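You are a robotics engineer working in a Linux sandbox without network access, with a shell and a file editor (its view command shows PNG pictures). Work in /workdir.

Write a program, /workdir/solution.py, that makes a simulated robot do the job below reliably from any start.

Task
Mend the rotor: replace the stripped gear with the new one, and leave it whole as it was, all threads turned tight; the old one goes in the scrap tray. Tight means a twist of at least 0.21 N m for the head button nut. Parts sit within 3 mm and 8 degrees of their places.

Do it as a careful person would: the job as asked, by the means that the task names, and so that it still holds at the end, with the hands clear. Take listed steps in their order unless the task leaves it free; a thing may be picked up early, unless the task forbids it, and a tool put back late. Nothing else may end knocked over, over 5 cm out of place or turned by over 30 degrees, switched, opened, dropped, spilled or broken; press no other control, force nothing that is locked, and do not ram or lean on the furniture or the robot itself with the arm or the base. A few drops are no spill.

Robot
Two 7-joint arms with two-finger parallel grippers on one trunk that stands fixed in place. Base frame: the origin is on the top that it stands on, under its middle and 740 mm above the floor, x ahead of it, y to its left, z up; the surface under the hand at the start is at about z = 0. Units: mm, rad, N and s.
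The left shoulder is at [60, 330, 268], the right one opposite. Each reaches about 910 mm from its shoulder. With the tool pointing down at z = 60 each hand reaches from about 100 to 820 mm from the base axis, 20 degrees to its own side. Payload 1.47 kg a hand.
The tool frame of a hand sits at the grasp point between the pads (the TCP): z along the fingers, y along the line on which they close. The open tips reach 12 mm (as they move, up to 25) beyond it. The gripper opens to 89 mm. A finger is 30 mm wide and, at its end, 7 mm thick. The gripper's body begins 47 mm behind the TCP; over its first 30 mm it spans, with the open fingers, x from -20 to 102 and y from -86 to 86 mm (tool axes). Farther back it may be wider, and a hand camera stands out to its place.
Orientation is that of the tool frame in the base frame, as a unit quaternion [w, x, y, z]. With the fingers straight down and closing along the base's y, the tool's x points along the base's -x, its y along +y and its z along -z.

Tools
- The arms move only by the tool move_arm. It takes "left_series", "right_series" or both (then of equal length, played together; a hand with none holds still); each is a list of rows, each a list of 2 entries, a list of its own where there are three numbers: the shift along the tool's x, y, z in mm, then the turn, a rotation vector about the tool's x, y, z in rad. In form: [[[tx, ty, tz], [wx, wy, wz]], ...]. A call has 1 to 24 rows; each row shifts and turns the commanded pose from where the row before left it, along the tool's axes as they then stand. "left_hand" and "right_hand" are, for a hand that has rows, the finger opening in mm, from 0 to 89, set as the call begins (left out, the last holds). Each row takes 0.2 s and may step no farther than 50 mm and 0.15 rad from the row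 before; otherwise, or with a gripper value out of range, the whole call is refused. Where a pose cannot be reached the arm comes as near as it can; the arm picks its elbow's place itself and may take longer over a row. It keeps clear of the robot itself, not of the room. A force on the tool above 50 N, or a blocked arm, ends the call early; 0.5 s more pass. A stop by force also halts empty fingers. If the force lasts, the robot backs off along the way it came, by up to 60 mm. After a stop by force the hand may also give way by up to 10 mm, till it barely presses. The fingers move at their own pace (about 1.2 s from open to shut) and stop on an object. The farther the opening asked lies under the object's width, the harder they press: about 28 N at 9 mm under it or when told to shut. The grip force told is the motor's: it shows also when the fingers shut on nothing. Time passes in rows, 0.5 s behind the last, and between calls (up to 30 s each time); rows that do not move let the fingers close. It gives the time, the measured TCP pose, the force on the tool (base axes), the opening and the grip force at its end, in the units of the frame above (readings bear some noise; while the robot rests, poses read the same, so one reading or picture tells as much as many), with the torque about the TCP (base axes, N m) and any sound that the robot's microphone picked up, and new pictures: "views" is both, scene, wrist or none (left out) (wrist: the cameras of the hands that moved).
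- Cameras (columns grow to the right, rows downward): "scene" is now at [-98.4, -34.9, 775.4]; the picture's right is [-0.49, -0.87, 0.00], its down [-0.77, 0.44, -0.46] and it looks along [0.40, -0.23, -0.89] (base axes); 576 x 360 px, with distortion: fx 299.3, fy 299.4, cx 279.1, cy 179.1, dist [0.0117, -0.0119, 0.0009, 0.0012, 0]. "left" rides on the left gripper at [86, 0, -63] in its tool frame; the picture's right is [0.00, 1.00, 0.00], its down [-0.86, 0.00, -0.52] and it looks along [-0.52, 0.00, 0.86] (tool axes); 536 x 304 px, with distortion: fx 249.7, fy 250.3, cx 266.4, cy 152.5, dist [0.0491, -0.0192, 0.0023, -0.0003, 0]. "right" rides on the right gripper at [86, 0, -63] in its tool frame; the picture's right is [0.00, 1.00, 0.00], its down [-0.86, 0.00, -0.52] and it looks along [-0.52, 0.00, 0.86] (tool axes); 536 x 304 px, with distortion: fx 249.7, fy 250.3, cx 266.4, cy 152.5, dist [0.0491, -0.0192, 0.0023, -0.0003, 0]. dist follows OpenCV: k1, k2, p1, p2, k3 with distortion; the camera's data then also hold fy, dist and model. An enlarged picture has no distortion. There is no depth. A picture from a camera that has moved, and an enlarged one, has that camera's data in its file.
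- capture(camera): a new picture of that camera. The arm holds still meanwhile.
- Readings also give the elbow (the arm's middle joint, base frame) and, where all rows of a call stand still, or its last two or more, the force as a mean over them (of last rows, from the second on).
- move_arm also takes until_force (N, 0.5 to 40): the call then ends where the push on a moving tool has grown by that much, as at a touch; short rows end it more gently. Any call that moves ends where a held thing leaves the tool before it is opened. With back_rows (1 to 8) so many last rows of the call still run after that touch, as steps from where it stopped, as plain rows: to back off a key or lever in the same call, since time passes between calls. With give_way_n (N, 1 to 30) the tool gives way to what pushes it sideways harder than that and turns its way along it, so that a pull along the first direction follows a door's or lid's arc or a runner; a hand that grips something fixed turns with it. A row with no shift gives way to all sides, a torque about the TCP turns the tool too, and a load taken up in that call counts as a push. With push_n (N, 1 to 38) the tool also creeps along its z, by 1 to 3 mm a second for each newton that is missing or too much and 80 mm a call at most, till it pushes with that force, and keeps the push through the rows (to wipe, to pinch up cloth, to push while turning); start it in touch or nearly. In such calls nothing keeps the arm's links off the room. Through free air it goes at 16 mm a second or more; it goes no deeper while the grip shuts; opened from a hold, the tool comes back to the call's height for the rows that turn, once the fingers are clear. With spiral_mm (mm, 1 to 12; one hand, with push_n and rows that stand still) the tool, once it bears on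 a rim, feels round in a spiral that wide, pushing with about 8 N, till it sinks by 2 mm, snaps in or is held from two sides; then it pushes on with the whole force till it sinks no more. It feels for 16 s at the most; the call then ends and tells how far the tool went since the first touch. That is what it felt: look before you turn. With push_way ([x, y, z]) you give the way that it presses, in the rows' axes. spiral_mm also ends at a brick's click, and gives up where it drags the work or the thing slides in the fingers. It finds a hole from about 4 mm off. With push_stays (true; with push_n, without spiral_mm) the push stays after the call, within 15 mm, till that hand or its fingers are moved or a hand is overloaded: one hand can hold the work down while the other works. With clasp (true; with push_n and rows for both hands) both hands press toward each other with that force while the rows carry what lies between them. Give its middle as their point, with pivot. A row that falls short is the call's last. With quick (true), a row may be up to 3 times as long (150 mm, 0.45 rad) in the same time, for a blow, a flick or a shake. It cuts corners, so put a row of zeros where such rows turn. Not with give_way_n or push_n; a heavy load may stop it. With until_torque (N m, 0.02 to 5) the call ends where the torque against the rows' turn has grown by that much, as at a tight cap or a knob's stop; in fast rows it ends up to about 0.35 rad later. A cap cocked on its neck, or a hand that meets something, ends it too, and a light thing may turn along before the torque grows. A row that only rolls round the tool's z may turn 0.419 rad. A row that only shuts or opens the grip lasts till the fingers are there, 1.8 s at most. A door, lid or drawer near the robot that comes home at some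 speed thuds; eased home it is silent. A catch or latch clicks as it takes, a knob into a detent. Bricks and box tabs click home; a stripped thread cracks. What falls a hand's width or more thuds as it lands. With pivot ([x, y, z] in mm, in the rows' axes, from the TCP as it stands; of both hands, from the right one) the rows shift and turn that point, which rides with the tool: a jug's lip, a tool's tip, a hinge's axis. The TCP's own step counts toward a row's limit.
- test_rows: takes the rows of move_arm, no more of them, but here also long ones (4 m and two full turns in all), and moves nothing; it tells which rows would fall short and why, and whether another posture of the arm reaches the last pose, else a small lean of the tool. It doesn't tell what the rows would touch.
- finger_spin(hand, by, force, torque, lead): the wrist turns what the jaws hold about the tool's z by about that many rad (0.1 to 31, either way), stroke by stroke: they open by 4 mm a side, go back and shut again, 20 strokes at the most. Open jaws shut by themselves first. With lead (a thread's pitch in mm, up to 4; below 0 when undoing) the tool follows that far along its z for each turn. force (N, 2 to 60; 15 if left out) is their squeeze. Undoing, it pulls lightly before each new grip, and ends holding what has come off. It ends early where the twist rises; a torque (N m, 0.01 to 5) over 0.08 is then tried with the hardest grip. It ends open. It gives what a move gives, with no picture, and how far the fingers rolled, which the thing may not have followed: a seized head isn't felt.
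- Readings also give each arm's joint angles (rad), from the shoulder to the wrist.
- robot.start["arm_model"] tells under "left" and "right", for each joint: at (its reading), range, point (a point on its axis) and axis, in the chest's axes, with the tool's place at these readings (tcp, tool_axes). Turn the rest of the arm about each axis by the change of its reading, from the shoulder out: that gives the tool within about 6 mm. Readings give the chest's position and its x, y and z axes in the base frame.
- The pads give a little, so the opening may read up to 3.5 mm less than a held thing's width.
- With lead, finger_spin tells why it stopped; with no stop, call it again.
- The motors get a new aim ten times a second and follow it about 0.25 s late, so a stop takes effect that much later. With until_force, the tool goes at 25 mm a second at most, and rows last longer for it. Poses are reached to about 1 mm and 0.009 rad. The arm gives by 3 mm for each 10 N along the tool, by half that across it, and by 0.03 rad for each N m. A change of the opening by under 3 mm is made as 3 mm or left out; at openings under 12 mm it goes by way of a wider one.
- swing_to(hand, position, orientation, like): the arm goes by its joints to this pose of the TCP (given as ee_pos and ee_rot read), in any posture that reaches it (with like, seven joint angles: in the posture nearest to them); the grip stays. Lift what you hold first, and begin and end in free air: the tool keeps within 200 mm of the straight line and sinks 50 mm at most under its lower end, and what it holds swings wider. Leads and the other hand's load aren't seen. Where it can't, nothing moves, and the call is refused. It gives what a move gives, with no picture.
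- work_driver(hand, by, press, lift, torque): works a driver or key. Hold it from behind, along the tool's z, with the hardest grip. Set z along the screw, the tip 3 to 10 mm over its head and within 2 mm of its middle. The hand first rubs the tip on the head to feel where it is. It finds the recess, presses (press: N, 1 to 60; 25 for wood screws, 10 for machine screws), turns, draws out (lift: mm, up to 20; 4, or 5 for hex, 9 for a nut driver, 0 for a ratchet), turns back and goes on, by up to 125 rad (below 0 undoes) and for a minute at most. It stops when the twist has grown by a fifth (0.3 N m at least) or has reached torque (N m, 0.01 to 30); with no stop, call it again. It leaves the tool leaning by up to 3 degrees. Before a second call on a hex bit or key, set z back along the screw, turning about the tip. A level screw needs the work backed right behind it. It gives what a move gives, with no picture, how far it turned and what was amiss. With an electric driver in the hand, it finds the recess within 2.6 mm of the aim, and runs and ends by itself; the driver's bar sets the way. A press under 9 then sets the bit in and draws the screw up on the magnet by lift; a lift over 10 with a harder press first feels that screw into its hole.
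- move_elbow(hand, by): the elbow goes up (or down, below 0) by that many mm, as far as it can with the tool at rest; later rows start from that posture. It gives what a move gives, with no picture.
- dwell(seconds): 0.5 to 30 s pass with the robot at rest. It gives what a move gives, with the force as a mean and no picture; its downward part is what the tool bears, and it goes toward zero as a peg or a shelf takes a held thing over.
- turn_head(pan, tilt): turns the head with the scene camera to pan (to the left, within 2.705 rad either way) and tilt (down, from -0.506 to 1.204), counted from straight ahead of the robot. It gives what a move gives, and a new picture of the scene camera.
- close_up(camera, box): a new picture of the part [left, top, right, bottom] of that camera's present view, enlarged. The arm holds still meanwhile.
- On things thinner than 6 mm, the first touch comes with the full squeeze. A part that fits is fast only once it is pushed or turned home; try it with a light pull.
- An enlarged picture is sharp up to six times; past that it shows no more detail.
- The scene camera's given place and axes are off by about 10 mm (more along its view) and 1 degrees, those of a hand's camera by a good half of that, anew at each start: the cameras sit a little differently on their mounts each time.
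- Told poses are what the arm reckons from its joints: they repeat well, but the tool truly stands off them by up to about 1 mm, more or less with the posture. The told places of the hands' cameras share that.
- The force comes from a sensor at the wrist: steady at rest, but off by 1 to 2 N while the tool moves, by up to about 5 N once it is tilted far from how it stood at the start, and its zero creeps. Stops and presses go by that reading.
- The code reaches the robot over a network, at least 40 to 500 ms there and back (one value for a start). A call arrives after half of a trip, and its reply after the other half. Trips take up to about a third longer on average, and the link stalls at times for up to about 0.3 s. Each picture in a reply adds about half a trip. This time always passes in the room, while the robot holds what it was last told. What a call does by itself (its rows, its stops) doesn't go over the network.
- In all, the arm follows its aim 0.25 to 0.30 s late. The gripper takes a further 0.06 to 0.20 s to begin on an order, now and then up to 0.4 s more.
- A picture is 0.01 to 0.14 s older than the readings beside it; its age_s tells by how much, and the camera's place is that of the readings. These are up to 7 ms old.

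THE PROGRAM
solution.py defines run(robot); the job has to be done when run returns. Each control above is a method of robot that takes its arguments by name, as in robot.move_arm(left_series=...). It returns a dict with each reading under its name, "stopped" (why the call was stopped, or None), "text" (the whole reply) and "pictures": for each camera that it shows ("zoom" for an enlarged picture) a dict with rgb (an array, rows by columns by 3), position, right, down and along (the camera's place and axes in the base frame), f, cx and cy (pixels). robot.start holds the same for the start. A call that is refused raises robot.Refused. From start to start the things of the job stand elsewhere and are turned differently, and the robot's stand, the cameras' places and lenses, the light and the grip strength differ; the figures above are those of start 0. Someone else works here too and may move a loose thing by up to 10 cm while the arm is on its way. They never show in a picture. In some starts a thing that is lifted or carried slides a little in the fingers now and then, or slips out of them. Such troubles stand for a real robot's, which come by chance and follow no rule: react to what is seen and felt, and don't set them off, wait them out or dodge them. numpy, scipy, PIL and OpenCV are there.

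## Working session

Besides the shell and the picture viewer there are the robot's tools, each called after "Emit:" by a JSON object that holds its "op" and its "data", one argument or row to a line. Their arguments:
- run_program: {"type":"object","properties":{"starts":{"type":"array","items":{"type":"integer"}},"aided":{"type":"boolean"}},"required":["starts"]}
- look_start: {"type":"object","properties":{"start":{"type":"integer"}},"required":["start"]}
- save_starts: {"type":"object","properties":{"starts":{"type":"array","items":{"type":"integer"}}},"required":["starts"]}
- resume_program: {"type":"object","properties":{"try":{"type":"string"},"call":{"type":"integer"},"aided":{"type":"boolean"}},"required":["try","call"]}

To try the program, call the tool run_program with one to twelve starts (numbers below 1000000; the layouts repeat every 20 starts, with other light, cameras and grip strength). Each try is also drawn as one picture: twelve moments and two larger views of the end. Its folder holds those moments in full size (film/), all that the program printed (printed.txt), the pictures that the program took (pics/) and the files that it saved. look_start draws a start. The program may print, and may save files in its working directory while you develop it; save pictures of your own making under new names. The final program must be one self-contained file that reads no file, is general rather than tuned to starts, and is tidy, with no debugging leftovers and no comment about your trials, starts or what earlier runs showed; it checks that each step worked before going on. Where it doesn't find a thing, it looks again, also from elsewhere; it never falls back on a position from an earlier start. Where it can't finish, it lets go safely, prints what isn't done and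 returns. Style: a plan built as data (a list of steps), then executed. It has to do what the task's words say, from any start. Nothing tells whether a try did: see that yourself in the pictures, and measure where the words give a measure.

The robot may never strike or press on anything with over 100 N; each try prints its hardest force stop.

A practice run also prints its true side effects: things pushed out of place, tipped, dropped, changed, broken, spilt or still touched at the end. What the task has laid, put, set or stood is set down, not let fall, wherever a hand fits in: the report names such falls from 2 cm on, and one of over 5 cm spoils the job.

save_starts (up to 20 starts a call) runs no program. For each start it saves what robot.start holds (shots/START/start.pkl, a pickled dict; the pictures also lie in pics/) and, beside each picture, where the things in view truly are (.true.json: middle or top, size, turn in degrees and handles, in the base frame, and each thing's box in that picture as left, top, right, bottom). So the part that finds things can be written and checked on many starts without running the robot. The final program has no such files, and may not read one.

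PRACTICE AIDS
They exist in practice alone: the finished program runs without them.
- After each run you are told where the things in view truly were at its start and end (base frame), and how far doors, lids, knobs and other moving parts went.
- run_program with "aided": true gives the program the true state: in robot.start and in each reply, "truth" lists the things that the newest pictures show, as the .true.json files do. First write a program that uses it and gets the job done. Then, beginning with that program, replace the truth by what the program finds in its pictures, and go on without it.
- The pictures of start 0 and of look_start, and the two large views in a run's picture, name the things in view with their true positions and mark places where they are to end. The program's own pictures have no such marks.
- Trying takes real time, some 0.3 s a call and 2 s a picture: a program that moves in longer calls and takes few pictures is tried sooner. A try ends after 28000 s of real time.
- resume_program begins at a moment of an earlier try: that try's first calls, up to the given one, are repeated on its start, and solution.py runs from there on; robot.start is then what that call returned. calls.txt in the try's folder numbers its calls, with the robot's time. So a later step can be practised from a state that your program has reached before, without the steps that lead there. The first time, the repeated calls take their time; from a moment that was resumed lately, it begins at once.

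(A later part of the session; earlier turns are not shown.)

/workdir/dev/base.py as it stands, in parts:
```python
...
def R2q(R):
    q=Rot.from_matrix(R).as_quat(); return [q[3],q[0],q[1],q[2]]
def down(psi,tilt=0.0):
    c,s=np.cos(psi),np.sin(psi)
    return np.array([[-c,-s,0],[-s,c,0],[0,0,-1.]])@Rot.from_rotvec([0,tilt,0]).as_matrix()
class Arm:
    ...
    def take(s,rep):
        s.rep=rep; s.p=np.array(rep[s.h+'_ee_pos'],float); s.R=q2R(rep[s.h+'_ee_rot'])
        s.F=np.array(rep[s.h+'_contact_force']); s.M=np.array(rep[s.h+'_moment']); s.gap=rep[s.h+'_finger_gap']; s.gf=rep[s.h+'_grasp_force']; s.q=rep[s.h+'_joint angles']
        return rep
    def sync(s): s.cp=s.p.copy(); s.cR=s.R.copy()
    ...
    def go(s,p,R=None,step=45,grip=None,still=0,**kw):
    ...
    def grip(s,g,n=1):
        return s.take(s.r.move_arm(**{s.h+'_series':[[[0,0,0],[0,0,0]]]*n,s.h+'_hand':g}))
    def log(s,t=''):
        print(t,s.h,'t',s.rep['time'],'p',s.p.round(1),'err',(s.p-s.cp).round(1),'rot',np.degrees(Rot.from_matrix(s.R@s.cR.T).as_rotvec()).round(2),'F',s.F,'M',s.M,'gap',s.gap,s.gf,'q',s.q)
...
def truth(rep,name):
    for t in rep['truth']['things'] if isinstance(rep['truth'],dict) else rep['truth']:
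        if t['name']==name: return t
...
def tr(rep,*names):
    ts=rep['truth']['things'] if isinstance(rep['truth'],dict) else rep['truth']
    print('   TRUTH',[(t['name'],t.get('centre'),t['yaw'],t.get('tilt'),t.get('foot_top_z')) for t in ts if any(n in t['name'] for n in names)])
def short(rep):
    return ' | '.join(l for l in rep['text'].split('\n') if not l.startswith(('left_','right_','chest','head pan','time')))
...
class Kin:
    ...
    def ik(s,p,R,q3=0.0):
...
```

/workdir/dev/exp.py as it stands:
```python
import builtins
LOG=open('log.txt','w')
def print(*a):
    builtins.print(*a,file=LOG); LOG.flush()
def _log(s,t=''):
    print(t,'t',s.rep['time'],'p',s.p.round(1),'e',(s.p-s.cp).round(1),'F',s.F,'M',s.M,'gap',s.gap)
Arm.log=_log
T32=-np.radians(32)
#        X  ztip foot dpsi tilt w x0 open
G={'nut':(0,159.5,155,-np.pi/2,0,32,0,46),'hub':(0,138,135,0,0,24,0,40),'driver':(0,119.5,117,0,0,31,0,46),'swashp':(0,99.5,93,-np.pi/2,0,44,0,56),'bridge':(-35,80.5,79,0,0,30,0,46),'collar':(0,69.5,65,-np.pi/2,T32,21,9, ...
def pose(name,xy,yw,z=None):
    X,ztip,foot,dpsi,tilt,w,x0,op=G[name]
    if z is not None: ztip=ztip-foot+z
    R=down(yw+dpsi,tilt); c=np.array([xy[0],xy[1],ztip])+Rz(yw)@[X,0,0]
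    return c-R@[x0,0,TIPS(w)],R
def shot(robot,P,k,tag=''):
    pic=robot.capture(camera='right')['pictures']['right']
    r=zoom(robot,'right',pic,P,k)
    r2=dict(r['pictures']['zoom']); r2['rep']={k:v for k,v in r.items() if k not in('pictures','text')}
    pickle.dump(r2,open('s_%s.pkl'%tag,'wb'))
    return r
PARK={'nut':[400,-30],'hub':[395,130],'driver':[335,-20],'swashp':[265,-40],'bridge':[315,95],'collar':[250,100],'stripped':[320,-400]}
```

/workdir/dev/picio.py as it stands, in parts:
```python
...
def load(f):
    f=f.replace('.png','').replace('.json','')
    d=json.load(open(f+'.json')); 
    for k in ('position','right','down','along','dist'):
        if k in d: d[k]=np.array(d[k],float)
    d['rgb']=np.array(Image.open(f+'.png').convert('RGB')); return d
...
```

View /workdir/runs/012_start3/film.png

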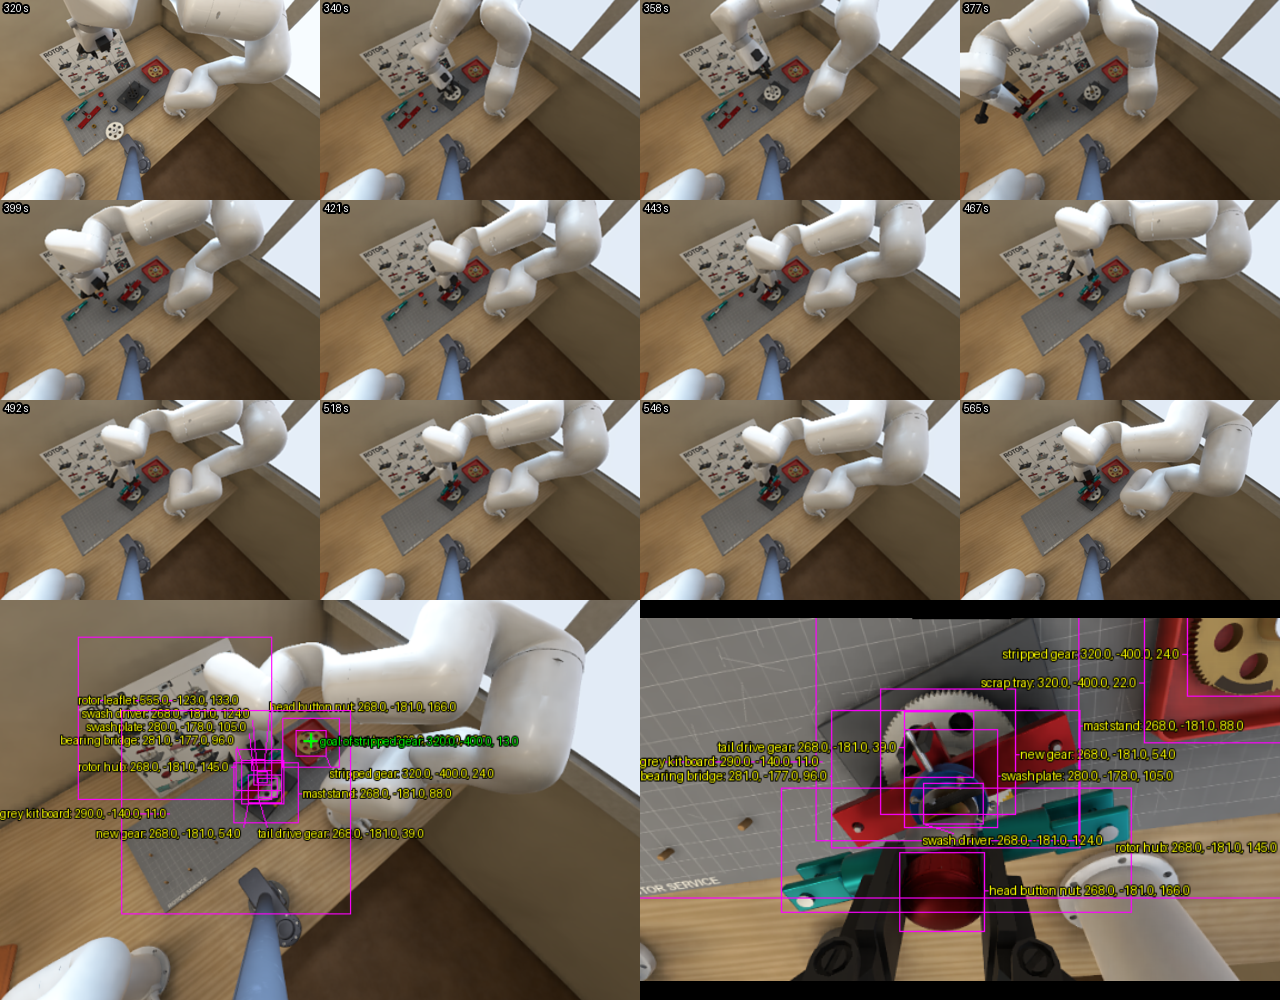

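```bash
cd /workdir; cat > dev/e6.py <<'EOF'
def run(robot):
    st=robot.start
    A=Arm(robot,'right'); L=Arm(robot,'left'); K=Kin(st,'right')
    t=truth(st,'mast stand') or truth(st,'head button nut'); m=np.array(t['centre'][:2]+[0.]); yaw=np.radians(t['yaw'])
    import json
    var=VAR[(int(m[0]),int(m[1]))]; print('variant',var,m,yaw)
    L.go([L.cp[0],L.cp[1],max(380,L.cp[2])]); L.go([330,480,400],down(0.6))
    A.go([330,-330,400],down(1.0))
    az=np.arctan2(m[1]+330,m[0]-60); mid=az+np.pi
    def swing(p,R):
        q,e=K.ik(np.array(p,float),R,0.2)
        A.take(robot.swing_to(hand='right',position=list(map(float,p)),orientation=R2q(R),like=list(q))); A.sync(); A.go(p,R)
    c=m[:2]+({'B':[1.5,1.5]}.get(var,[0,0]))
    swing([c[0],c[1],260],down(mid))
    def roll(a,dz=0,step=0.4,**kw):
        n=int(np.ceil(abs(a)/step-1e-6)); rep=A.take(robot.move_arm(right_series=[[[0,0,dz/n],[0,0,a/n]]]*n,**kw)); A.sync(); return rep
    def psi(): return mid+(np.arctan2(-A.R[1,0],-A.R[0,0])-mid+np.pi)%(2*np.pi)-np.pi
    def to(z,ps,g=None):
        kw={} if g is None else {'right_hand':g}
        a=psi()-ps
        if abs(a)>0.1: roll(a)
        A.sync(); A.go([c[0],c[1],z],down(ps))
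    def close(**kw):
        A.take(robot.move_arm(right_series=[[[0,0,0],[0,0,0]]]*(8 if kw else 1),right_hand=20,**kw)); A.sync()
    kw={'give_way_n':2} if var=='B' else {}
    S=4.0; foot=155.; A.grip(42)
    for i in range(14):
        to(foot+30,mid-S/2); A.log('at'); close(**kw); A.log('closed')
        if var=='B': c=A.p[:2].copy()
        roll(-S,-S*0.8/2/np.pi,**kw); foot+=S*0.8/2/np.pi; A.log('undo %d foot %.1f'%(i,foot)); print(A.q,short(A.rep)[60:]); tr(A.rep,'nut','hub')
        if var=='B': c=A.p[:2].copy()
        if foot>158.5:
            z=A.p[2]; r=A.go(A.p+[0,0,6],until_force=4); A.log('pull')
            if not r['stopped']: break
        A.grip(42)
    A.go(A.p+[0,0,20]); r=shot(robot,[m[0],m[1],165],2,'off'); tr(r,'nut','hub')
    zo=30+0; hold=A.p[2]-truth(r,'head button nut')['foot_top_z'][0]; print('hold',hold)
    A.sync(); A.go([c[0],c[1],hold+153],down(psi()),until_force=3); foot=A.p[2]-hold; A.log('set foot %.1f'%foot)
    for i in range(14):
        if var=='C' and foot<156.2:
            rep=A.take(robot.finger_spin(hand='right',by=15,torque=0.3,lead=0.8)); print(short(rep)); A.sync(); A.log('spun'); r=shot(robot,[m[0],m[1],165],2,'spun'); tr(r,'nut','hub'); break
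        if i: A.grip(42); to(foot+30,mid+S/2); close(**kw)
        p0=psi(); rep=roll(psi()-(mid-S/2),S*0.8/2/np.pi+(0.6 if i<2 else 0),until_torque=0.1,**({} if var!='A' else {'step':0.2})); foot-=(p0-psi())*0.8/2/np.pi; A.log('do %d foot %.1f turned %.2f'%(i,foot,p0-psi())); print(A.q,short(rep)[60:]); tr(rep,'nut','hub')
        if rep['stopped']: break
    if var=='C': close()
    r=shot(robot,[m[0],m[1],165],2,'tight'); tr(r,'nut','hub')
    lim={'A':2,'B':0.45,'C':0.45,'D':0.28}[var]
    if psi()<mid-1: A.grip(42); A.log('open'); to(foot+30,mid+1); close(); A.log('closed')
    for i in range(60 if var=='A' else 30):
        rep=A.take(robot.move_arm(right_series=[[[0,0,0],[0,0,0.04]]]+[[[0,0,0],[0,0,0]]]*3)); print(i,round(np.degrees(psi()),1),A.F,A.M,short(rep)[65:],[(t['yaw']) for t in rep['truth']['things'] if 'nut' in t['name'] or 'hub' in t['name']])
        if A.M[2]>lim: break
    A.grip(42); A.sync(); A.go(A.p+[0,0,50]); r=shot(robot,[m[0],m[1],165],2,'end'); tr(r,'nut','hub')
    if var!='A':
        A.go(A.cp-[0,0,50]); close(); A.log('closed')
        for i in range(20):
            rep=A.take(robot.move_arm(right_series=[[[0,0,0],[0,0,-0.015]]]+[[[0,0,0],[0,0,0]]]*3)); print(i,round(np.degrees(psi()),1),A.F,A.M,short(rep)[65:])
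        A.grip(42); A.sync(); A.go(A.p+[0,0,50]); r=shot(robot,[m[0],m[1],165],2,'end2'); tr(r,'nut','hub')
EOF
python3 - <<'EOF'
import json,glob
V={}
for s in range(20):
    f=glob.glob(f'shots/{s}/pics/*scene.true.json')[0]
    d=json.load(open(f)); ts=d['things'] if isinstance(d,dict) else d
    g={t['name']:t for t in ts}
    print(s,*[(n[:5],g[n]['centre'][:2],g[n]['yaw'],g[n].get('tilt')) for n in ('mast stand','new gear','scrap tray','rotor leaflet','grey kit board') if n in g])
print(g['rotor leaflet'])
EOF
```

```text
0 ('mast ', [282.0, -247.0], -72.0, 0) ('new g', [198.0, -52.0], -43.0, 0) ('scrap', [317.0, -430.0], -90.0, 0) ('rotor', [553.0, -145.0], -93.0, 0) ('grey ', [287.0, -169.0], -90.0, 0)
1 ('mast ', [301.0, -149.0], -146.0, 0) ('new g', [131.0, 58.0], 106.0, 8) ('scrap', [314.0, -401.0], -90.0, 0) ('rotor', [548.0, -120.0], -92.0, 0) ('grey ', [286.0, -141.0], -90.0, 0)
2 ('mast ', [270.0, -166.0], -87.0, 0) ('new g', [171.0, -7.0], -94.0, 0) ('scrap', [320.0, -400.0], -90.0, 0) ('rotor', [554.0, -130.0], -91.0, 0) ('grey ', [290.0, -140.0], -90.0, 0)
3 ('mast ', [268.0, -181.0], -75.0, 0) ('new g', [154.0, 25.0], 33.0, 0) ('scrap', [320.0, -400.0], -90.0, 0) ('rotor', [555.0, -123.0], -91.0, 0) ('grey ', [290.0, -140.0], -90.0, 0)
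4 ('mast ', [270.0, -135.0], -94.0, 0) ('new g', [168.0, 109.0], -160.0, 0) ('scrap', [320.0, -350.0], -90.0, 0) ('rotor', [556.0, -68.0], -88.0, 0) ('grey ', [290.0, -90.0], -90.0, 0)
5 ('mast ', [271.0, -179.0], -74.0, 0) ('new g', [149.0, 24.0], 99.0, 0) ('scrap', [315.0, -402.0], -89.0, 0) ('rotor', [544.0, -122.0], -91.0, 0) ('grey ', [280.0, -143.0], -89.0, 0)
6 ('mast ', [304.0, -150.0], -94.0, 0) ('new g', [144.0, 58.0], 94.0, 10) ('scrap', [320.0, -400.0], -90.0, 0) ('rotor', [554.0, -221.0], -88.0, 0) ('grey ', [290.0, -140.0], -90.0, 0)
7 ('mast ', [299.0, -160.0], -128.0, 0) ('new g', [139.0, 61.0], 12.0, 10) ('rotor', [540.0, -159.0], -91.0, 0) ('grey ', [284.0, -159.0], -90.0, 0)
8 ('mast ', [259.0, -170.0], -98.0, 0) ('new g', [147.0, 46.0], 144.0, 10) ('scrap', [320.0, -400.0], -90.0, 0) ('rotor', [544.0, -51.0], -89.0, 0) ('grey ', [290.0, -140.0], -90.0, 0)
9 ('mast ', [294.0, -157.0], -76.0, 0) ('new g', [144.0, 51.0], -123.0, 0) ('scrap', [311.0, -402.0], -90.0, 0) ('rotor', [550.0, -193.0], -90.0, 0)
10 ('mast ', [255.0, -191.0], -67.0, 0) ('new g', [148.0, 47.0], -170.0, 11) ('scrap', [320.0, -400.0], -90.0, 0) ('rotor', [558.0, -115.0], -86.0, 0) ('grey ', [290.0, -140.0], -90.0, 0)
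11 ('mast ', [305.0, -140.0], -85.0, 0) ('new g', [140.0, 61.0], 170.0, 9) ('scrap', [320.0, -400.0], -90.0, 0) ('rotor', [557.0, -134.0], -90.0, 0) ('grey ', [290.0, -140.0], -90.0, 0)
12 ('mast ', [293.0, -144.0], -91.0, 0) ('new g', [142.0, -69.0], -117.0, 9) ('scrap', [320.0, -400.0], -90.0, 0) ('rotor', [549.0, -136.0], -91.0, 0) ('grey ', [290.0, -140.0], -90.0, 0)
13 ('mast ', [280.0, -182.0], -111.0, 0) ('new g', [139.0, 4.0], 4.0, 9) ('scrap', [320.0, -400.0], -90.0, 0) ('rotor', [555.0, -164.0], -88.0, 0) ('grey ', [290.0, -140.0], -90.0, 0)
14 ('mast ', [293.0, -175.0], -125.0, 0) ('new g', [162.0, 47.0], -120.0, 0) ('scrap', [316.0, -391.0], -90.0, 0) ('rotor', [556.0, -161.0], -90.0, 0) ('grey ', [285.0, -131.0], -90.0, 0)
15 ('mast ', [265.0, -186.0], -79.0, 0) ('new g', [155.0, 25.0], -13.0, 0) ('scrap', [320.0, -400.0], -90.0, 0) ('rotor', [556.0, -108.0], -91.0, 0) ('grey ', [290.0, -140.0], -90.0, 0)
16 ('mast ', [265.0, -180.0], -116.0, 0) ('new g', [158.0, 93.0], 73.0, 0) ('scrap', [320.0, -400.0], -90.0, 0) ('rotor', [554.0, -208.0], -90.0, 0) ('grey ', [290.0, -140.0], -90.0, 0)
17 ('mast ', [247.0, -186.0], -108.0, 0) ('new g', [173.0, 76.0], -121.0, 0) ('scrap', [311.0, -389.0], -89.0, 0) ('rotor', [548.0, -217.0], -91.0, 0) ('grey ', [276.0, -129.0], -89.0, 0)
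18 ('mast ', [308.0, -146.0], -79.0, 0) ('new g', [274.0, 154.0], -19.0, 0) ('scrap', [320.0, -350.0], -90.0, 0) ('rotor', [558.0, -45.0], -93.0, 0) ('grey ', [290.0, -90.0], -90.0, 0)
19 ('mast ', [311.0, -185.0], -64.0, 0) ('new g', [147.0, 20.0], -4.0, 0) ('scrap', [312.0, -428.0], -90.0, 0) ('rotor', [546.0, -146.0], -89.0, 0) ('grey ', [282.0, -168.0], -90.0, 0)
{'name': 'rotor leaflet', 'centre': [546.0, -146.0, 133.0], 'size': [420.0, 193.0, 265.0], 'yaw': -89.0, 'tilt': 0, 'foot_top_z': [0.0, 265.0], 'box': [106, 83, 258, 213]}
```

```bash
cd /workdir; (cat dev/base.py dev/exp.py; echo "VAR={(282,-247):'A',(301,-149):'B',(268,-181):'C',(270,-135):'D'}"; cat dev/e6.py) > solution.py; python3 -c "import ast;ast.parse(open('solution.py').read())"
```

```text
(no output)
```

Emit:
{"op": "run_program", "data": {
  "starts": [0,1,3,4],
  "aided": true
}}

```text
start 0: the program crashed; ended at 225 s after 112 calls; force stops 0; side effects: rm button is still touched; picture: runs/013_start0/film.png
truly, at the start (base frame, mm): mast stand middle [282.0, -247.0, 88.0], turned -72.0 degrees; tail drive gear middle [282.0, -247.0, 39.0], turned -72.0 degrees; new gear middle [198.0, -52.0, 20.0], turned -43.0 degrees; bearing bridge middle [294.0, -243.0, 96.0], turned -72.0 degrees; swashplate middle [294.0, -244.0, 105.0], turned -72.0 degrees; swash driver middle [282.0, -247.0, 124.0], turned -72.0 degrees; rotor hub middle [282.0, -247.0, 145.0], turned -72.0 degrees; head button nut middle [282.0, -247.0, 163.0], turned -72.0 degrees; stripped gear middle [282.0, -247.0, 54.0], turned -72.0 degrees; scrap top [317.0, -430.0, 13.0], turned -90.0 degrees; rotor leaflet middle [553.0, -145.0, 133.0], turned -93.0 degrees; scrap tray middle [317.0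, -430.0, 22.0], turned -90.0 degrees; grey kit board middle [287.0, -169.0, 11.0], turned -90.0 degrees
truly, at the end (base frame, mm): mast stand middle [282.0, -247.0, 88.0], turned -72.0 degrees; tail drive gear middle [282.0, -247.0, 39.0], turned -72.0 degrees; new gear middle [198.0, -52.0, 20.0], turned -43.0 degrees; bearing bridge middle [294.0, -243.0, 96.0], turned -72.0 degrees; swashplate middle [293.0, -244.0, 105.0], turned -72.0 degrees; swash driver middle [282.0, -247.0, 124.0], turned -72.0 degrees; rotor hub middle [282.0, -247.0, 145.0], turned -72.0 degrees; head button nut middle [282.0, -247.0, 163.0], turned 57.0 degrees; stripped gear middle [282.0, -247.0, 54.0], turned -72.0 degrees; scrap top [316.0, -429.0, 13.0], turned -90.0 degrees; grey kit board middle [287.0, -169.0, 11.0], turned -90.0 degrees; scrap tray middle [316.0, -429.0, 22.0], turned -90.0 degrees; rotor leaflet middle [553.0, -145.0, 133.0], turned -93.0 degrees
Traceback (most recent call last):
  File "solution.py", line 160, in run
    rep=A.take(robot.move_arm(right_series=[[[0,0,0],[0,0,0.04]]]+[[[0,0,0],[0,0,0]]]*3)); print(i,round(np.degrees(psi()),1),A.F,A.M,short(rep)[65:],[(t['yaw']) for t in rep['truth']['things'] if 'nut' in t['name'] or 'hub' in t['name']])
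                                                                                                                                                                           ~~~~~~~~~~~~^^^^^^^^^^
TypeError: list indices must be integers or slices, not str

start 1: the program crashed; ended at 244 s after 112 calls; force stops 0; side effects: rm button is still touched; picture: runs/013_start1/film.png
truly, at the start (base frame, mm): mast stand middle [301.0, -149.0, 88.0], turned -146.0 degrees; tail drive gear middle [301.0, -149.0, 39.0], turned -146.0 degrees; new gear middle [131.0, 58.0, 18.0], turned 106.0 degrees; bearing bridge middle [308.0, -159.0, 96.0], turned -146.0 degrees; swashplate middle [308.0, -159.0, 105.0], turned -146.0 degrees; swash driver middle [301.0, -149.0, 124.0], turned -146.0 degrees; rotor hub middle [301.0, -149.0, 145.0], turned -146.0 degrees; head button nut middle [301.0, -149.0, 163.0], turned -146.0 degrees; stripped gear middle [301.0, -149.0, 54.0], turned -146.0 degrees; rotor leaflet middle [548.0, -120.0, 133.0], turned -92.0 degrees; grey kit board middle [286.0, -141.0, 11.0], turned -90.0 degrees; scrap tray middle [314.0, -401.0, 22.0], turned -90.0 degrees
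truly, at the end (base frame, mm): mast stand middle [302.0, -149.0, 88.0], turned -146.0 degrees; tail drive gear middle [302.0, -149.0, 39.0], turned -146.0 degrees; new gear middle [131.0, 58.0, 18.0], turned 106.0 degrees; bearing bridge middle [309.0, -159.0, 96.0], turned -146.0 degrees; swashplate middle [308.0, -159.0, 105.0], turned -146.0 degrees; swash driver middle [302.0, -149.0, 124.0], turned -146.0 degrees; rotor hub middle [302.0, -149.0, 145.0], turned -146.0 degrees; head button nut middle [302.0, -149.0, 163.0], turned -30.0 degrees; stripped gear middle [302.0, -149.0, 54.0], turned -146.0 degrees; scrap top [314.0, -401.0, 13.0], turned -90.0 degrees; grey kit board middle [286.0, -141.0, 11.0], turned -90.0 degrees; rotor leaflet middle [548.0, -120.0, 133.0], turned -92.0 degrees; scrap tray middle [314.0, -401.0, 22.0], turned -90.0 degrees
Traceback (most recent call last):
  File "solution.py", line 160, in run
    rep=A.take(robot.move_arm(right_series=[[[0,0,0],[0,0,0.04]]]+[[[0,0,0],[0,0,0]]]*3)); print(i,round(np.degrees(psi()),1),A.F,A.M,short(rep)[65:],[(t['yaw']) for t in rep['truth']['things'] if 'nut' in t['name'] or 'hub' in t['name']])
                                                                                                                                                                           ~~~~~~~~~~~~^^^^^^^^^^
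TypeError: list indices must be integers or slices, not str

start 3: the program crashed; ended at 213 s after 111 calls; force stops 0; side effects: rm button is still touched; picture: runs/013_start3/film.png
truly, at the start (base frame, mm): mast stand middle [268.0, -181.0, 88.0], turned -75.0 degrees; tail drive gear middle [268.0, -181.0, 39.0], turned -75.0 degrees; new gear middle [154.0, 25.0, 20.0], turned 33.0 degrees; bearing bridge middle [280.0, -177.0, 96.0], turned -75.0 degrees; swashplate middle [279.0, -178.0, 105.0], turned -75.0 degrees; swash driver middle [268.0, -181.0, 124.0], turned -75.0 degrees; rotor hub middle [268.0, -181.0, 145.0], turned -75.0 degrees; head button nut middle [268.0, -181.0, 163.0], turned -75.0 degrees; stripped gear middle [268.0, -181.0, 54.0], turned -75.0 degrees; scrap top [320.0, -400.0, 13.0], turned -90.0 degrees; rotor leaflet middle [555.0, -123.0, 133.0], turned -91.0 degrees; grey kit board middle [290.0, -140.0, 11.0], turned -90.0 degrees; scrap tray middle [320.0, -400.0, 22.0], turned -90.0 degrees
truly, at the end (base frame, mm): mast stand middle [268.0, -181.0, 88.0], turned -75.0 degrees; tail drive gear middle [268.0, -181.0, 39.0], turned -75.0 degrees; new gear middle [154.0, 25.0, 20.0], turned 33.0 degrees; bearing bridge middle [280.0, -178.0, 96.0], turned -75.0 degrees; swashplate middle [280.0, -178.0, 105.0], turned -75.0 degrees; swash driver middle [268.0, -181.0, 124.0], turned -75.0 degrees; rotor hub middle [268.0, -181.0, 145.0], turned -75.0 degrees; head button nut middle [268.0, -181.0, 163.0], turned 29.0 degrees; stripped gear middle [268.0, -181.0, 54.0], turned -75.0 degrees; scrap top [320.0, -400.0, 13.0], turned -90.0 degrees; grey kit board middle [290.0, -140.0, 11.0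], turned -90.0 degrees; scrap tray middle [320.0, -400.0, 22.0], turned -90.0 degrees; rotor leaflet middle [555.0, -123.0, 133.0], turned -91.0 degrees
Traceback (most recent call last):
  File "solution.py", line 160, in run
    rep=A.take(robot.move_arm(right_series=[[[0,0,0],[0,0,0.04]]]+[[[0,0,0],[0,0,0]]]*3)); print(i,round(np.degrees(psi()),1),A.F,A.M,short(rep)[65:],[(t['yaw']) for t in rep['truth']['things'] if 'nut' in t['name'] or 'hub' in t['name']])
                                                                                                                                                                           ~~~~~~~~~~~~^^^^^^^^^^
TypeError: list indices must be integers or slices, not str

start 4: the program crashed; ended at 215 s after 117 calls; force stops 0; side effects: rm button is still touched; picture: runs/013_start4/film.png
truly, at the start (base frame, mm): mast stand middle [270.0, -135.0, 88.0], turned -94.0 degrees; tail drive gear middle [270.0, -135.0, 39.0], turned -94.0 degrees; new gear middle [168.0, 109.0, 20.0], turned -160.0 degrees; bearing bridge middle [282.0, -135.0, 96.0], turned -94.0 degrees; swashplate middle [282.0, -135.0, 105.0], turned -94.0 degrees; swash driver middle [270.0, -135.0, 124.0], turned -94.0 degrees; rotor hub middle [270.0, -135.0, 145.0], turned -94.0 degrees; head button nut middle [270.0, -135.0, 163.0], turned -94.0 degrees; stripped gear middle [270.0, -135.0, 54.0], turned -94.0 degrees; scrap top [320.0, -350.0, 13.0], turned -90.0 degrees; rotor leaflet middle [556.0, -68.0, 133.0], turned -88.0 degrees; grey kit board middle [290.0, -90.0, 11.0], turned -90.0 degrees; scrap tray middle [320.0, -350.0, 22.0], turned -90.0 degrees
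truly, at the end (base frame, mm): mast stand middle [270.0, -135.0, 88.0], turned -94.0 degrees; tail drive gear middle [270.0, -135.0, 39.0], turned -94.0 degrees; new gear middle [168.0, 109.0, 20.0], turned -159.0 degrees; bearing bridge middle [282.0, -136.0, 96.0], turned -94.0 degrees; swashplate middle [282.0, -136.0, 105.0], turned -94.0 degrees; swash driver middle [270.0, -135.0, 124.0], turned -94.0 degrees; rotor hub middle [270.0, -135.0, 145.0], turned -94.0 degrees; head button nut middle [270.0, -135.0, 163.0], turned 159.0 degrees; stripped gear middle [270.0, -135.0, 54.0], turned -94.0 degrees; scrap top [320.0, -350.0, 13.0], turned -90.0 degrees; grey kit board middle [290.0, -90.0, 11.0], turned -90.0 degrees; scrap tray middle [320.0, -350.0, 22.0], turned -90.0 degrees; rotor leaflet middle [556.0, -68.0, 133.0], turned -88.0 degrees
Traceback (most recent call last):
  File "solution.py", line 160, in run
    rep=A.take(robot.move_arm(right_series=[[[0,0,0],[0,0,0.04]]]+[[[0,0,0],[0,0,0]]]*3)); print(i,round(np.degrees(psi()),1),A.F,A.M,short(rep)[65:],[(t['yaw']) for t in rep['truth']['things'] if 'nut' in t['name'] or 'hub' in t['name']])
                                                                                                                                                                           ~~~~~~~~~~~~^^^^^^^^^^
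TypeError: list indices must be integers or slices, not str
```

```bash
cd /workdir; for s in 0 1; do grep -v '^at\|^\[.*\]$' runs/013_start$s/log.txt | sed 's/head button //g; s/rotor //g; s/TRUTH//' | cut -c1-170 | awk '/^   /{print substr($0,1,150);next}{print}' | grep -v "^   " ; done | cut -c1-150
```

```text
variant A [ 282. -247.    0.] -1.2566370614359172
closed t 17.0 p [ 282.5 -247.6  185.5] e [0. 0. 0.] F [ 2.6 -0.7  0. ] M [ 0.02 -0.09  0.01] gap 31.7
undo 0 foot 155.5 t 19.7 p [ 281.9 -246.7  185.9] e [0. 0. 0.] F [0.8 2.4 0.1] M [ 0.19 -0.13 -0.01] gap 31.7
closed t 26.3 p [ 282.6 -247.5  186. ] e [0. 0. 0.] F [ 0.6 -0.5  0.3] M [ 0.01 -0.06 -0.03] gap 31.4
undo 1 foot 156.0 t 28.9 p [ 281.9 -246.6  186.2] e [0. 0. 0.] F [-3.6  1.7  0. ] M [ 0.13 -0.01 -0.02] gap 31.4
closed t 35.5 p [ 282.4 -247.1  186.2] e [0. 0. 0.] F [ 0.  -0.3  0.4] M [ 0.04 -0.03  0.01] gap 32.0
undo 2 foot 156.5 t 38.2 p [ 282.4 -247.4  186.6] e [0. 0. 0.] F [ 3.7 -0.6 -0.6] M [0. 0. 0.] gap 32.0
closed t 45.6 p [ 282.1 -247.9  186.5] e [0. 0. 0.] F [ 1.  -0.3  0.4] M [ 0.02 -0.03  0.02] gap 31.7
undo 3 foot 157.0 t 48.3 p [ 282.2 -247.   186.9] e [0. 0. 0.] F [ 1.4  4.2 -1.6] M [ 0.08 -0.06 -0.02] gap 31.4
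closed t 55.4 p [ 282.4 -247.4  186.4] e [0. 0. 0.] F [ 2.  -0.7  0.2] M [ 0.05 -0.08  0.  ] gap 31.7
undo 4 foot 157.5 t 58.9 p [ 282.1 -246.9  186.8] e [0. 0. 0.] F [ 1.6  0.2 -2.8] M [ 0.08 -0.05  0.05] gap 31.7
closed t 66.2 p [ 282.6 -247.3  187.6] e [0. 0. 0.] F [ 2.6 -0.7  0.4] M [ 0.06 -0.02 -0.01] gap 32.0
undo 5 foot 158.1 t 68.9 p [ 282.1 -247.1  187.8] e [0. 0. 0.] F [ 0.9  0.  -1.6] M [0.02 0.01 0.01] gap 32.0
closed t 75.3 p [ 282.2 -247.3  188.7] e [0. 0. 0.] F [ 0.2 -0.2  0.4] M [ 0.05 -0.01  0.01] gap 30.7
undo 6 foot 158.6 t 78.0 p [ 282.  -247.1  189.1] e [0. 0. 0.] F [-0.2  0.7  0.5] M [ 0.08  0.   -0.02] gap 30.7
STOP stopped in row 1 (right hand): the force on the tool changed by as much as was asked; the commanded pose now lies on the row's line, as far along
stop t 79.1 p [ 282.  -247.1  189.1] e [0. 0. 0.] F [0.2 0.1 0. ] M [ 0.04 -0.03  0.03] gap 30.7
pull t 79.1 p [ 282.  -247.1  189.1] e [0. 0. 0.] F [0.2 0.1 0. ] M [ 0.04 -0.03  0.03] gap 30.7
closed t 85.4 p [ 282.3 -246.9  189.8] e [0. 0. 0.] F [ 2.5 -1.1  0.5] M [ 0.05 -0.03  0.01] gap 32.0
undo 7 foot 159.1 t 88.3 p [ 282.3 -247.4  190.1] e [0. 0. 0.] F [ 2.  -2.9  1.1] M [ 0.02 -0.01 -0.01] gap 32.0
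STOP stopped in row 1 (right hand): the force on the tool changed by as much as was asked; the commanded pose now lies on the row's line, as far along
stop t 89.4 p [ 282.3 -247.4  190.2] e [0. 0. 0.] F [ 0.8 -0.6  0.7] M [ 0.05 -0.03  0.04] gap 32.0
pull t 89.4 p [ 282.3 -247.4  190.2] e [0. 0. 0.] F [ 0.8 -0.6  0.7] M [ 0.05 -0.03  0.04] gap 32.0
closed t 96.6 p [ 282.5 -247.2  189. ] e [0. 0. 0.] F [-1.4 -1.6  0.3] M [0.03 0.04 0.02] gap 31.7
undo 8 foot 159.6 t 99.3 p [ 282.3 -247.2  189.5] e [0. 0. 0.] F [-1.2 -3.5  0.3] M [ 0.02 -0.06  0.01] gap 31.7
STOP stopped in row 1 (right hand): the force on the tool changed by as much as was asked; the commanded pose now lies on the row's line, as far along
stop t 100.4 p [ 282.3 -247.2  189.5] e [0. 0. 0.] F [-0.9 -1.   0.4] M [0.04 0.04 0.05] gap 31.7
pull t 100.4 p [ 282.3 -247.2  189.5] e [0. 0. 0.] F [-0.9 -1.   0.4] M [0.04 0.04 0.05] gap 31.7
closed t 107.7 p [ 282.3 -247.   189.1] e [0. 0. 0.] F [ 2.3 -0.3  0.5] M [ 0.04 -0.05 -0.01] gap 31.4
undo 9 foot 160.1 t 110.4 p [ 281.8 -247.5  190.2] e [0. 0. 0.] F [ 1.   0.  -0.2] M [ 0.07 -0.01  0.02] gap 31.4
pull t 111.4 p [ 281.6 -247.4  196.3] e [-0.2  0.1  0.1] F [ 0.  -0.3 -0.1] M [ 0.06 -0.03  0.02] gap 31.4
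hold 29.5
STOP stopped in row 1 (right hand): the force on the tool changed by as much as was asked; the commanded pose now lies on the row's line, as far along
stop t 115.0 p [ 282.2 -247.2  189.2] e [0. 0. 0.] F [0.4 0.1 0.8] M [0.06 0.   0.  ] gap 31.4
set foot 159.7 t 115.0 p [ 282.2 -247.2  189.2] e [0. 0. 0.] F [0.4 0.1 0.8] M [0.06 0.   0.  ] gap 31.4
do 0 foot 159.2 turned 4.01 t 120.9 p [ 282.3 -246.9  188.7] e [0. 0. 0.] F [-0.9  1.9  5.6] M [0.13 0.16 0.04] gap 31.4
do 1 foot 158.7 turned 4.00 t 132.6 p [ 282.2 -247.8  188.6] e [0. 0. 0.] F [ 1.1 -6.   4.2] M [0.02 0.   0.05] gap 31.7
do 2 foot 158.2 turned 4.00 t 144.1 p [ 282.4 -247.2  188.5] e [0. 0. 0.] F [ 1.5 -5.3  1.6] M [-0.07 -0.11  0.04] gap 32.0
do 3 foot 157.7 turned 4.00 t 155.4 p [ 282.3 -247.4  188.4] e [0. 0. 0.] F [-2.  -4.2  1.6] M [ 0.01 -0.07  0.05] gap 30.7
do 4 foot 157.2 turned 4.00 t 167.1 p [ 282.4 -247.2  186.7] e [0. 0. 0.] F [ 1.  -1.   0.2] M [0.02 0.08 0.05] gap 31.7
do 5 foot 156.6 turned 3.99 t 179.2 p [ 282.2 -246.3  187.1] e [0. 0. 0.] F [ 1.7 -0.3  0.4] M [ 0.08  0.15 -0.01] gap 31.7
do 6 foot 156.1 turned 4.00 t 190.1 p [ 282.3 -246.7  186.3] e [0. 0. 0.] F [ 1.4 -0.6  0.5] M [ 0.11  0.13 -0.01] gap 31.4
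do 7 foot 155.6 turned 4.00 t 202.3 p [ 282.3 -246.7  185.3] e [0. 0. 0.] F [1.8 0.2 0.5] M [ 0.04  0.01 -0.01] gap 32.0
do 8 foot 155.1 turned 4.00 t 214.3 p [ 282.4 -246.9  185.2] e [0. 0. 0.] F [-0.5 -0.6  0.4] M [ 0.05 -0.02  0.05] gap 31.4
do 9 foot 154.9 turned 1.72 t 223.3 p [ 281.9 -247.   185.3] e [0. 0. 0.] F [-0.2 -0.3  0.5] M [ 0.1  -0.01 -0.06] gap 31.7
[0.188, -0.853, 0.157, 2.836, 0.129, 1.152, -0.394] 014] | stopped in row 10 (right hand): the torque grew by the amount asked; the commanded pose is 
variant B [ 301. -149.    0.] -2.548180707911721
closed t 18.8 p [ 301.  -147.3  184.7] e [0. 0. 0.] F [-1.1 -0.6  0.1] M [ 0.02 -0.21  0.06] gap 31.6
undo 0 foot 155.5 t 21.8 p [ 302.7 -149.8  185.1] e [0. 0. 0.] F [2.7 1.  0. ] M [-0.01  0.   -0.03] gap 31.6
closed t 30.1 p [ 301.6 -149.3  185.2] e [0. 0. 0.] F [-2.1 -1.5  1.2] M [ 0.04 -0.01 -0.02] gap 31.6
undo 1 foot 156.0 t 33.3 p [ 301.1 -149.   185.6] e [0. 0. 0.] F [-2.9  1.2  0. ] M [ 0.06  0.09 -0.02] gap 31.2
closed t 41.5 p [ 301.4 -148.9  186.1] e [0. 0. 0.] F [-1.  -0.7  0.1] M [0.03 0.02 0.01] gap 32.1
undo 2 foot 156.5 t 44.6 p [ 301.5 -149.   186.6] e [0. 0. 0.] F [ 0.6  0.9 -1.8] M [ 0.04 -0.02 -0.02] gap 32.1
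closed t 52.7 p [ 301.6 -149.4  186.8] e [0. 0. 0.] F [0.5 0.1 0.3] M [ 0.   -0.05  0.02] gap 31.6
undo 3 foot 157.0 t 55.8 p [ 301.3 -149.1  187.2] e [0. 0. 0.] F [ 0.3 -0.6 -1. ] M [ 0.01 -0.01  0.03] gap 31.2
closed t 64.2 p [ 301.5 -149.1  187.5] e [0. 0. 0.] F [0.1 0.  0.2] M [0. 0. 0.] gap 31.6
undo 4 foot 157.5 t 67.2 p [ 301.4 -149.   188. ] e [0. 0. 0.] F [0.3 0.1 0.1] M [-0.05 -0.02 -0.01] gap 31.6
closed t 75.5 p [ 301.5 -149.1  187. ] e [0. 0. 0.] F [-0.6 -0.3  0.3] M [-0.01 -0.01  0.  ] gap 32.1
undo 5 foot 158.1 t 78.6 p [ 301.2 -148.6  187.5] e [0. 0. 0.] F [ 0.2  0.6 -0.9] M [ 0.   -0.02 -0.02] gap 32.1
closed t 87.1 p [ 301.5 -148.2  188.1] e [0. 0. 0.] F [-1.9 -0.5  0.3] M [0.   0.04 0.02] gap 31.2
undo 6 foot 158.6 t 90.1 p [ 302.1 -149.5  188.5] e [0. 0. 0.] F [ 3.7 -0.3 -0.4] M [-0.12 -0.01 -0.03] gap 31.2
STOP stopped in row 1 (right hand): the force on the tool changed by as much as was asked; the commanded pose now lies on the row's line, as far along
stop t 91.3 p [ 302.1 -149.5  188.5] e [0. 0. 0.] F [-0.6 -0.2  0.2] M [-0.02 -0.04  0.04] gap 31.2
pull t 91.3 p [ 302.1 -149.5  188.5] e [0. 0. 0.] F [-0.6 -0.2  0.2] M [-0.02 -0.04  0.04] gap 31.2
closed t 99.4 p [ 301.6 -149.9  188.6] e [0. 0. 0.] F [-0.3  0.   0. ] M [-0.03  0.05  0.  ] gap 31.6
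undo 7 foot 159.1 t 102.5 p [ 301.  -148.8  189. ] e [0. 0. 0.] F [-2.7  3.   0. ] M [ 0.02  0.11 -0.03] gap 31.6
STOP stopped in row 1 (right hand): the force on the tool changed by as much as was asked; the commanded pose now lies on the row's line, as far along
stop t 103.7 p [ 301.1 -148.7  189. ] e [0. 0. 0.] F [-3.6  1.2  0.3] M [ 0.08 -0.01 -0.02] gap 31.6
pull t 103.7 p [ 301.1 -148.7  189. ] e [0. 0. 0.] F [-3.6  1.2  0.3] M [ 0.08 -0.01 -0.02] gap 31.6
closed t 112.1 p [ 301.4 -149.   189.5] e [0. 0. 0.] F [0.  0.  0.1] M [ 0.02 -0.08  0.  ] gap 32.1
undo 8 foot 159.6 t 115.2 p [ 301.6 -148.9  189.9] e [0. 0. 0.] F [0.3 0.2 0.2] M [-0.15  0.01 -0.03] gap 32.1
STOP stopped in row 1 (right hand): the force on the tool changed by as much as was asked; the commanded pose now lies on the row's line, as far along
stop t 116.3 p [ 301.6 -148.9  189.9] e [0. 0. 0.] F [ 0.   0.3 -0.1] M [-0.02 -0.03  0.01] gap 32.1
pull t 116.3 p [ 301.6 -148.9  189.9] e [0. 0. 0.] F [ 0.   0.3 -0.1] M [-0.02 -0.03  0.01] gap 32.1
closed t 124.5 p [ 301.5 -148.8  190. ] e [0. 0. 0.] F [-1.5 -0.1  0.1] M [-0.04  0.04  0.  ] gap 30.8
undo 9 foot 160.1 t 127.5 p [ 301.6 -149.   189.9] e [0. 0. 0.] F [ 0.  -0.1  0.1] M [ 0.02 -0.02  0.  ] gap 30.8
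pull t 128.5 p [ 301.6 -149.1  196.3] e [ 0.  -0.1  0.4] F [-0.2  0.2 -0.4] M [-0.02 -0.04  0.  ] gap 30.8
hold 29.900000000000006
STOP stopped in row 1 (right hand): the force on the tool changed by as much as was asked; the commanded pose now lies on the row's line, as far along
stop t 132.3 p [ 301.6 -149.1  190.1] e [0. 0. 0.] F [-0.1  0.1  0.8] M [-0.01  0.01  0.  ] gap 30.8
set foot 160.2 t 132.3 p [ 301.6 -149.1  190.1] e [0. 0. 0.] F [-0.1  0.1  0.8] M [-0.01  0.01  0.  ] gap 30.8
do 0 foot 159.7 turned 4.01 t 136.4 p [ 301.6 -149.1  189.6] e [0. 0. 0.] F [ 0.1 -0.4  0.3] M [-0.01 -0.04  0.01] gap 30.8
do 1 foot 159.2 turned 4.00 t 148.3 p [ 301.6 -149.3  189.2] e [0. 0. 0.] F [-0.7 -0.4  0.4] M [ 0.01 -0.04 -0.02] gap 32.1
do 2 foot 158.7 turned 4.00 t 161.2 p [ 301.3 -148.8  189.2] e [0. 0. 0.] F [ 0.  -0.2  0.1] M [ 0.02 -0.02  0.01] gap 31.6
do 3 foot 158.2 turned 4.01 t 172.9 p [ 301.4 -148.3  188.7] e [0. 0. 0.] F [-2.7  2.3 -0.1] M [ 0.08 -0.05  0.03] gap 31.2
do 4 foot 157.7 turned 3.99 t 184.7 p [ 301.7 -149.1  187.4] e [0. 0. 0.] F [-1.9 -1.3  2.8] M [ 0.06 -0.17  0.05] gap 32.1
do 5 foot 157.1 turned 4.00 t 197.1 p [ 301.6 -149.2  187.9] e [0. 0. 0.] F [-0.7 -1.2  3. ] M [ 0.03 -0.1   0.03] gap 31.6
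do 6 foot 156.6 turned 4.00 t 207.5 p [ 301.5 -149.3  186.5] e [0. 0. 0.] F [-2.2 -1.5  3.1] M [ 0.02 -0.07  0.04] gap 31.2
do 7 foot 156.1 turned 4.00 t 219.7 p [ 301.6 -148.9  186.2] e [0. 0. 0.] F [-0.6  0.2 -0.2] M [ 0.07 -0.09  0.02] gap 32.1
do 8 foot 155.6 turned 4.00 t 231.4 p [ 301.6 -148.7  185.9] e [0. 0. 0.] F [0.7 0.  0. ] M [-0.03  0.06  0.04] gap 31.2
do 9 foot 155.4 turned 1.82 t 241.5 p [ 301.9 -148.9  185.2] e [0. 0. 0.] F [-0.7  0.4  0.6] M [ 0.06 -0.03 -0.12] gap 30.8
[0.463, -0.546, 0.168, 2.663, 0.106, 1.025, -0.272] 84] | stopped in row 7 (right hand): the torque grew by the amount asked; the commanded pose is no
```

```bash
cd /workdir; for s in 3 4; do grep  '^do\|^set\|^spun\|spin\|roll' runs/013_start$s/log.txt | tail -5| cut -c1-600 ; tail -4 runs/013_start$s/log.txt | cut -c1-250; done; grep -n "swing_to\|finger_spin" runs/013_start*/calls.txt; tail -8 runs/013_start0/calls.txt
```

```text
do 6 foot 156.7 turned 4.00 t 165.2 p [ 267.6 -180.   187. ] e [0. 0. 0.] F [-0.7  3.9  2.4] M [0.02 0.3  0.03] gap 31.4
do 7 foot 156.2 turned 3.99 t 174.3 p [ 267.8 -180.5  186.2] e [0. 0. 0.] F [0.3 0.1 0.2] M [ 0.02 -0.04  0.01] gap 31.1
do 8 foot 155.7 turned 3.99 t 183.3 p [ 267.9 -180.7  185.5] e [0. 0. 0.] F [ 0.5  0.2 -0.1] M [0.02 0.26 0.04] gap 31.8
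fingers rolled: 2.007 | strokes: 4 | stopped: the twist at the wrist rose to the torque asked for
spun t 209.2 p [ 267.9 -180.9  184.7] e [0. 0. 0.] F [ 0.   0.1 -0.1] M [-0.03  0.02  0.01] gap 48.5
fingers rolled: 2.007 | strokes: 4 | stopped: the twist at the wrist rose to the torque asked for
spun t 209.2 p [ 267.9 -180.9  184.7] e [0. 0. 0.] F [ 0.   0.1 -0.1] M [-0.03  0.02  0.01] gap 48.5
   TRUTH [('rotor hub', [268.0, -181.0, 145.0], -75.0, 0, [135.0, 155.0]), ('head button nut', [268.0, -181.0, 163.0], 29.0, 0, [155.0, 171.0])]
   TRUTH [('rotor hub', [268.0, -181.0, 145.0], -75.0, 0, [135.0, 155.0]), ('head button nut', [268.0, -181.0, 163.0], 29.0, 0, [155.0, 171.0])]
do 6 foot 159.9 turned 4.00 t 176.3 p [ 270.1 -134.9  189.9] e [0. 0. 0.] F [1.3 0.5 0.3] M [-0.05  0.11 -0.03] gap 31.7
do 7 foot 159.4 turned 4.00 t 185.3 p [ 269.9 -134.6  189.9] e [0. 0. 0.] F [-2.5 -1.4  3.9] M [ 0.02 -0.14  0.02] gap 31.2
do 8 foot 158.9 turned 4.00 t 194.4 p [ 270.  -134.8  189.4] e [0. 0. 0.] F [-1.  -0.6  2.9] M [ 0.05 -0.03 -0.02] gap 32.0
do 9 foot 158.4 turned 4.00 t 204.1 p [ 270.3 -135.   188.1] e [0. 0. 0.] F [-1.4 -0.6  4.3] M [-0.01  0.03  0.03] gap 31.2
do 10 foot 158.2 turned 1.78 t 212.5 p [ 270.  -134.9  188.6] e [0. 0. 0.] F [-0.5  0.4  0. ] M [-0.09 -0.03 -0.04] gap 30.7
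do 10 foot 158.2 turned 1.78 t 212.5 p [ 270.  -134.9  188.6] e [0. 0. 0.] F [-0.5  0.4  0. ] M [-0.09 -0.03 -0.04] gap 30.7
[0.552, -0.616, 0.185, 2.697, 0.122, 1.061, -0.319] 014] | stopped in row 6 (right hand): the torque grew by the amount asked; the commanded pose is now the measured one
   TRUTH [('rotor hub', [270.0, -135.0, 145.0], -94.0, 0, [135.0, 155.0]), ('head button nut', [270.0, -135.0, 163.0], 161.0, 0, [155.0, 171.0])]
   TRUTH [('rotor hub', [270.0, -135.0, 145.0], -94.0, 0, [135.0, 156.0]), ('head button nut', [270.0, -135.0, 163.0], 161.0, 0, [155.0, 171.0])]
runs/013_start0/calls.txt:4:4 10.2 s swing_to
runs/013_start1/calls.txt:4:4 9.9 s swing_to
runs/013_start3/calls.txt:4:4 10.3 s swing_to
runs/013_start3/calls.txt:105:105 209.2 s finger_spin
runs/013_start4/calls.txt:4:4 10.4 s swing_to
105 215.6 s move_arm
106 218.4 s move_arm
107 219.3 s move_arm
108 220.6 s move_arm
109 223.3 s move_arm
110 223.5 s capture
111 223.8 s close_up
112 225.4 s move_arm
```

```bash
cd /workdir; cat > dev/e7.py <<'EOF'
def run(robot):
    A=Arm(robot,'right')
    def psi(): return np.degrees(np.arctan2(-A.R[1,0],-A.R[0,0]))
    def yaws(rep): return [(t['yaw']) for t in rep['truth'] if 'nut' in t['name'] or 'hub' in t['name']]
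    if A.gap>35: A.grip(20)
    def ramp(d,n,lim):
        for i in range(n):
            rep=A.take(robot.move_arm(right_series=[[[0,0,0],[0,0,d]]]+[[[0,0,0],[0,0,0]]]*3)); print(i,round(psi(),1),A.F,A.M,A.gap,short(rep)[65:],yaws(rep))
            if A.M[2]>lim: break
    ramp(0.02,60,0.3)
    print('back'); ramp(-0.02,25,9)
    print('again'); ramp(0.04,70,9)
    A.grip(42); A.sync(); A.go(A.p+[0,0,50]); r=shot(robot,A.p-[0,0,70],2,'end'); tr(r,'nut','hub')
EOF
cat dev/base.py dev/exp.py dev/e7.py > solution.py
```

```text
(no output)
```

Emit:
{"op": "resume_program", "data": {
  "try": "013_start0",
  "call": 111,
  "aided": true
}}

```text
start 0: the program ran to its end; ended at 407 s after 123 calls; force stops 0; side effects: none; picture: runs/014_start0/film.png
truly, at the start (base frame, mm): mast stand middle [282.0, -247.0, 88.0], turned -72.0 degrees; tail drive gear middle [282.0, -247.0, 39.0], turned -72.0 degrees; new gear middle [198.0, -52.0, 20.0], turned -43.0 degrees; bearing bridge middle [294.0, -243.0, 96.0], turned -72.0 degrees; swashplate middle [294.0, -244.0, 105.0], turned -72.0 degrees; swash driver middle [282.0, -247.0, 124.0], turned -72.0 degrees; rotor hub middle [282.0, -247.0, 145.0], turned -72.0 degrees; head button nut middle [282.0, -247.0, 163.0], turned -72.0 degrees; stripped gear middle [282.0, -247.0, 54.0], turned -72.0 degrees; scrap top [317.0, -430.0, 13.0], turned -90.0 degrees; rotor leaflet middle [553.0, -145.0, 133.0], turned -93.0 degrees; scrap tray middle [317.0, -430.0, 22.0], turned -90.0 degrees; grey kit board middle [287.0, -169.0, 11.0], turned -90.0 degrees
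truly, at the end (base frame, mm): mast stand middle [282.0, -247.0, 88.0], turned -72.0 degrees; tail drive gear middle [282.0, -247.0, 39.0], turned -72.0 degrees; new gear middle [198.0, -52.0, 20.0], turned -43.0 degrees; bearing bridge middle [294.0, -244.0, 96.0], turned -72.0 degrees; swashplate middle [293.0, -244.0, 105.0], turned -72.0 degrees; swash driver middle [282.0, -247.0, 124.0], turned -72.0 degrees; rotor hub middle [282.0, -247.0, 145.0], turned -73.0 degrees; head button nut middle [282.0, -247.0, 163.0], turned 15.0 degrees; stripped gear middle [282.0, -247.0, 54.0], turned -72.0 degrees; grey kit board middle [287.0, -169.0, 11.0], turned -90.0 degrees; scrap tray middle [316.0, -430.0, 22.0], turned -90.0 degrees; rotor leaflet middle [553.0, -145.0, 133.0], turned -93.0 degrees
```

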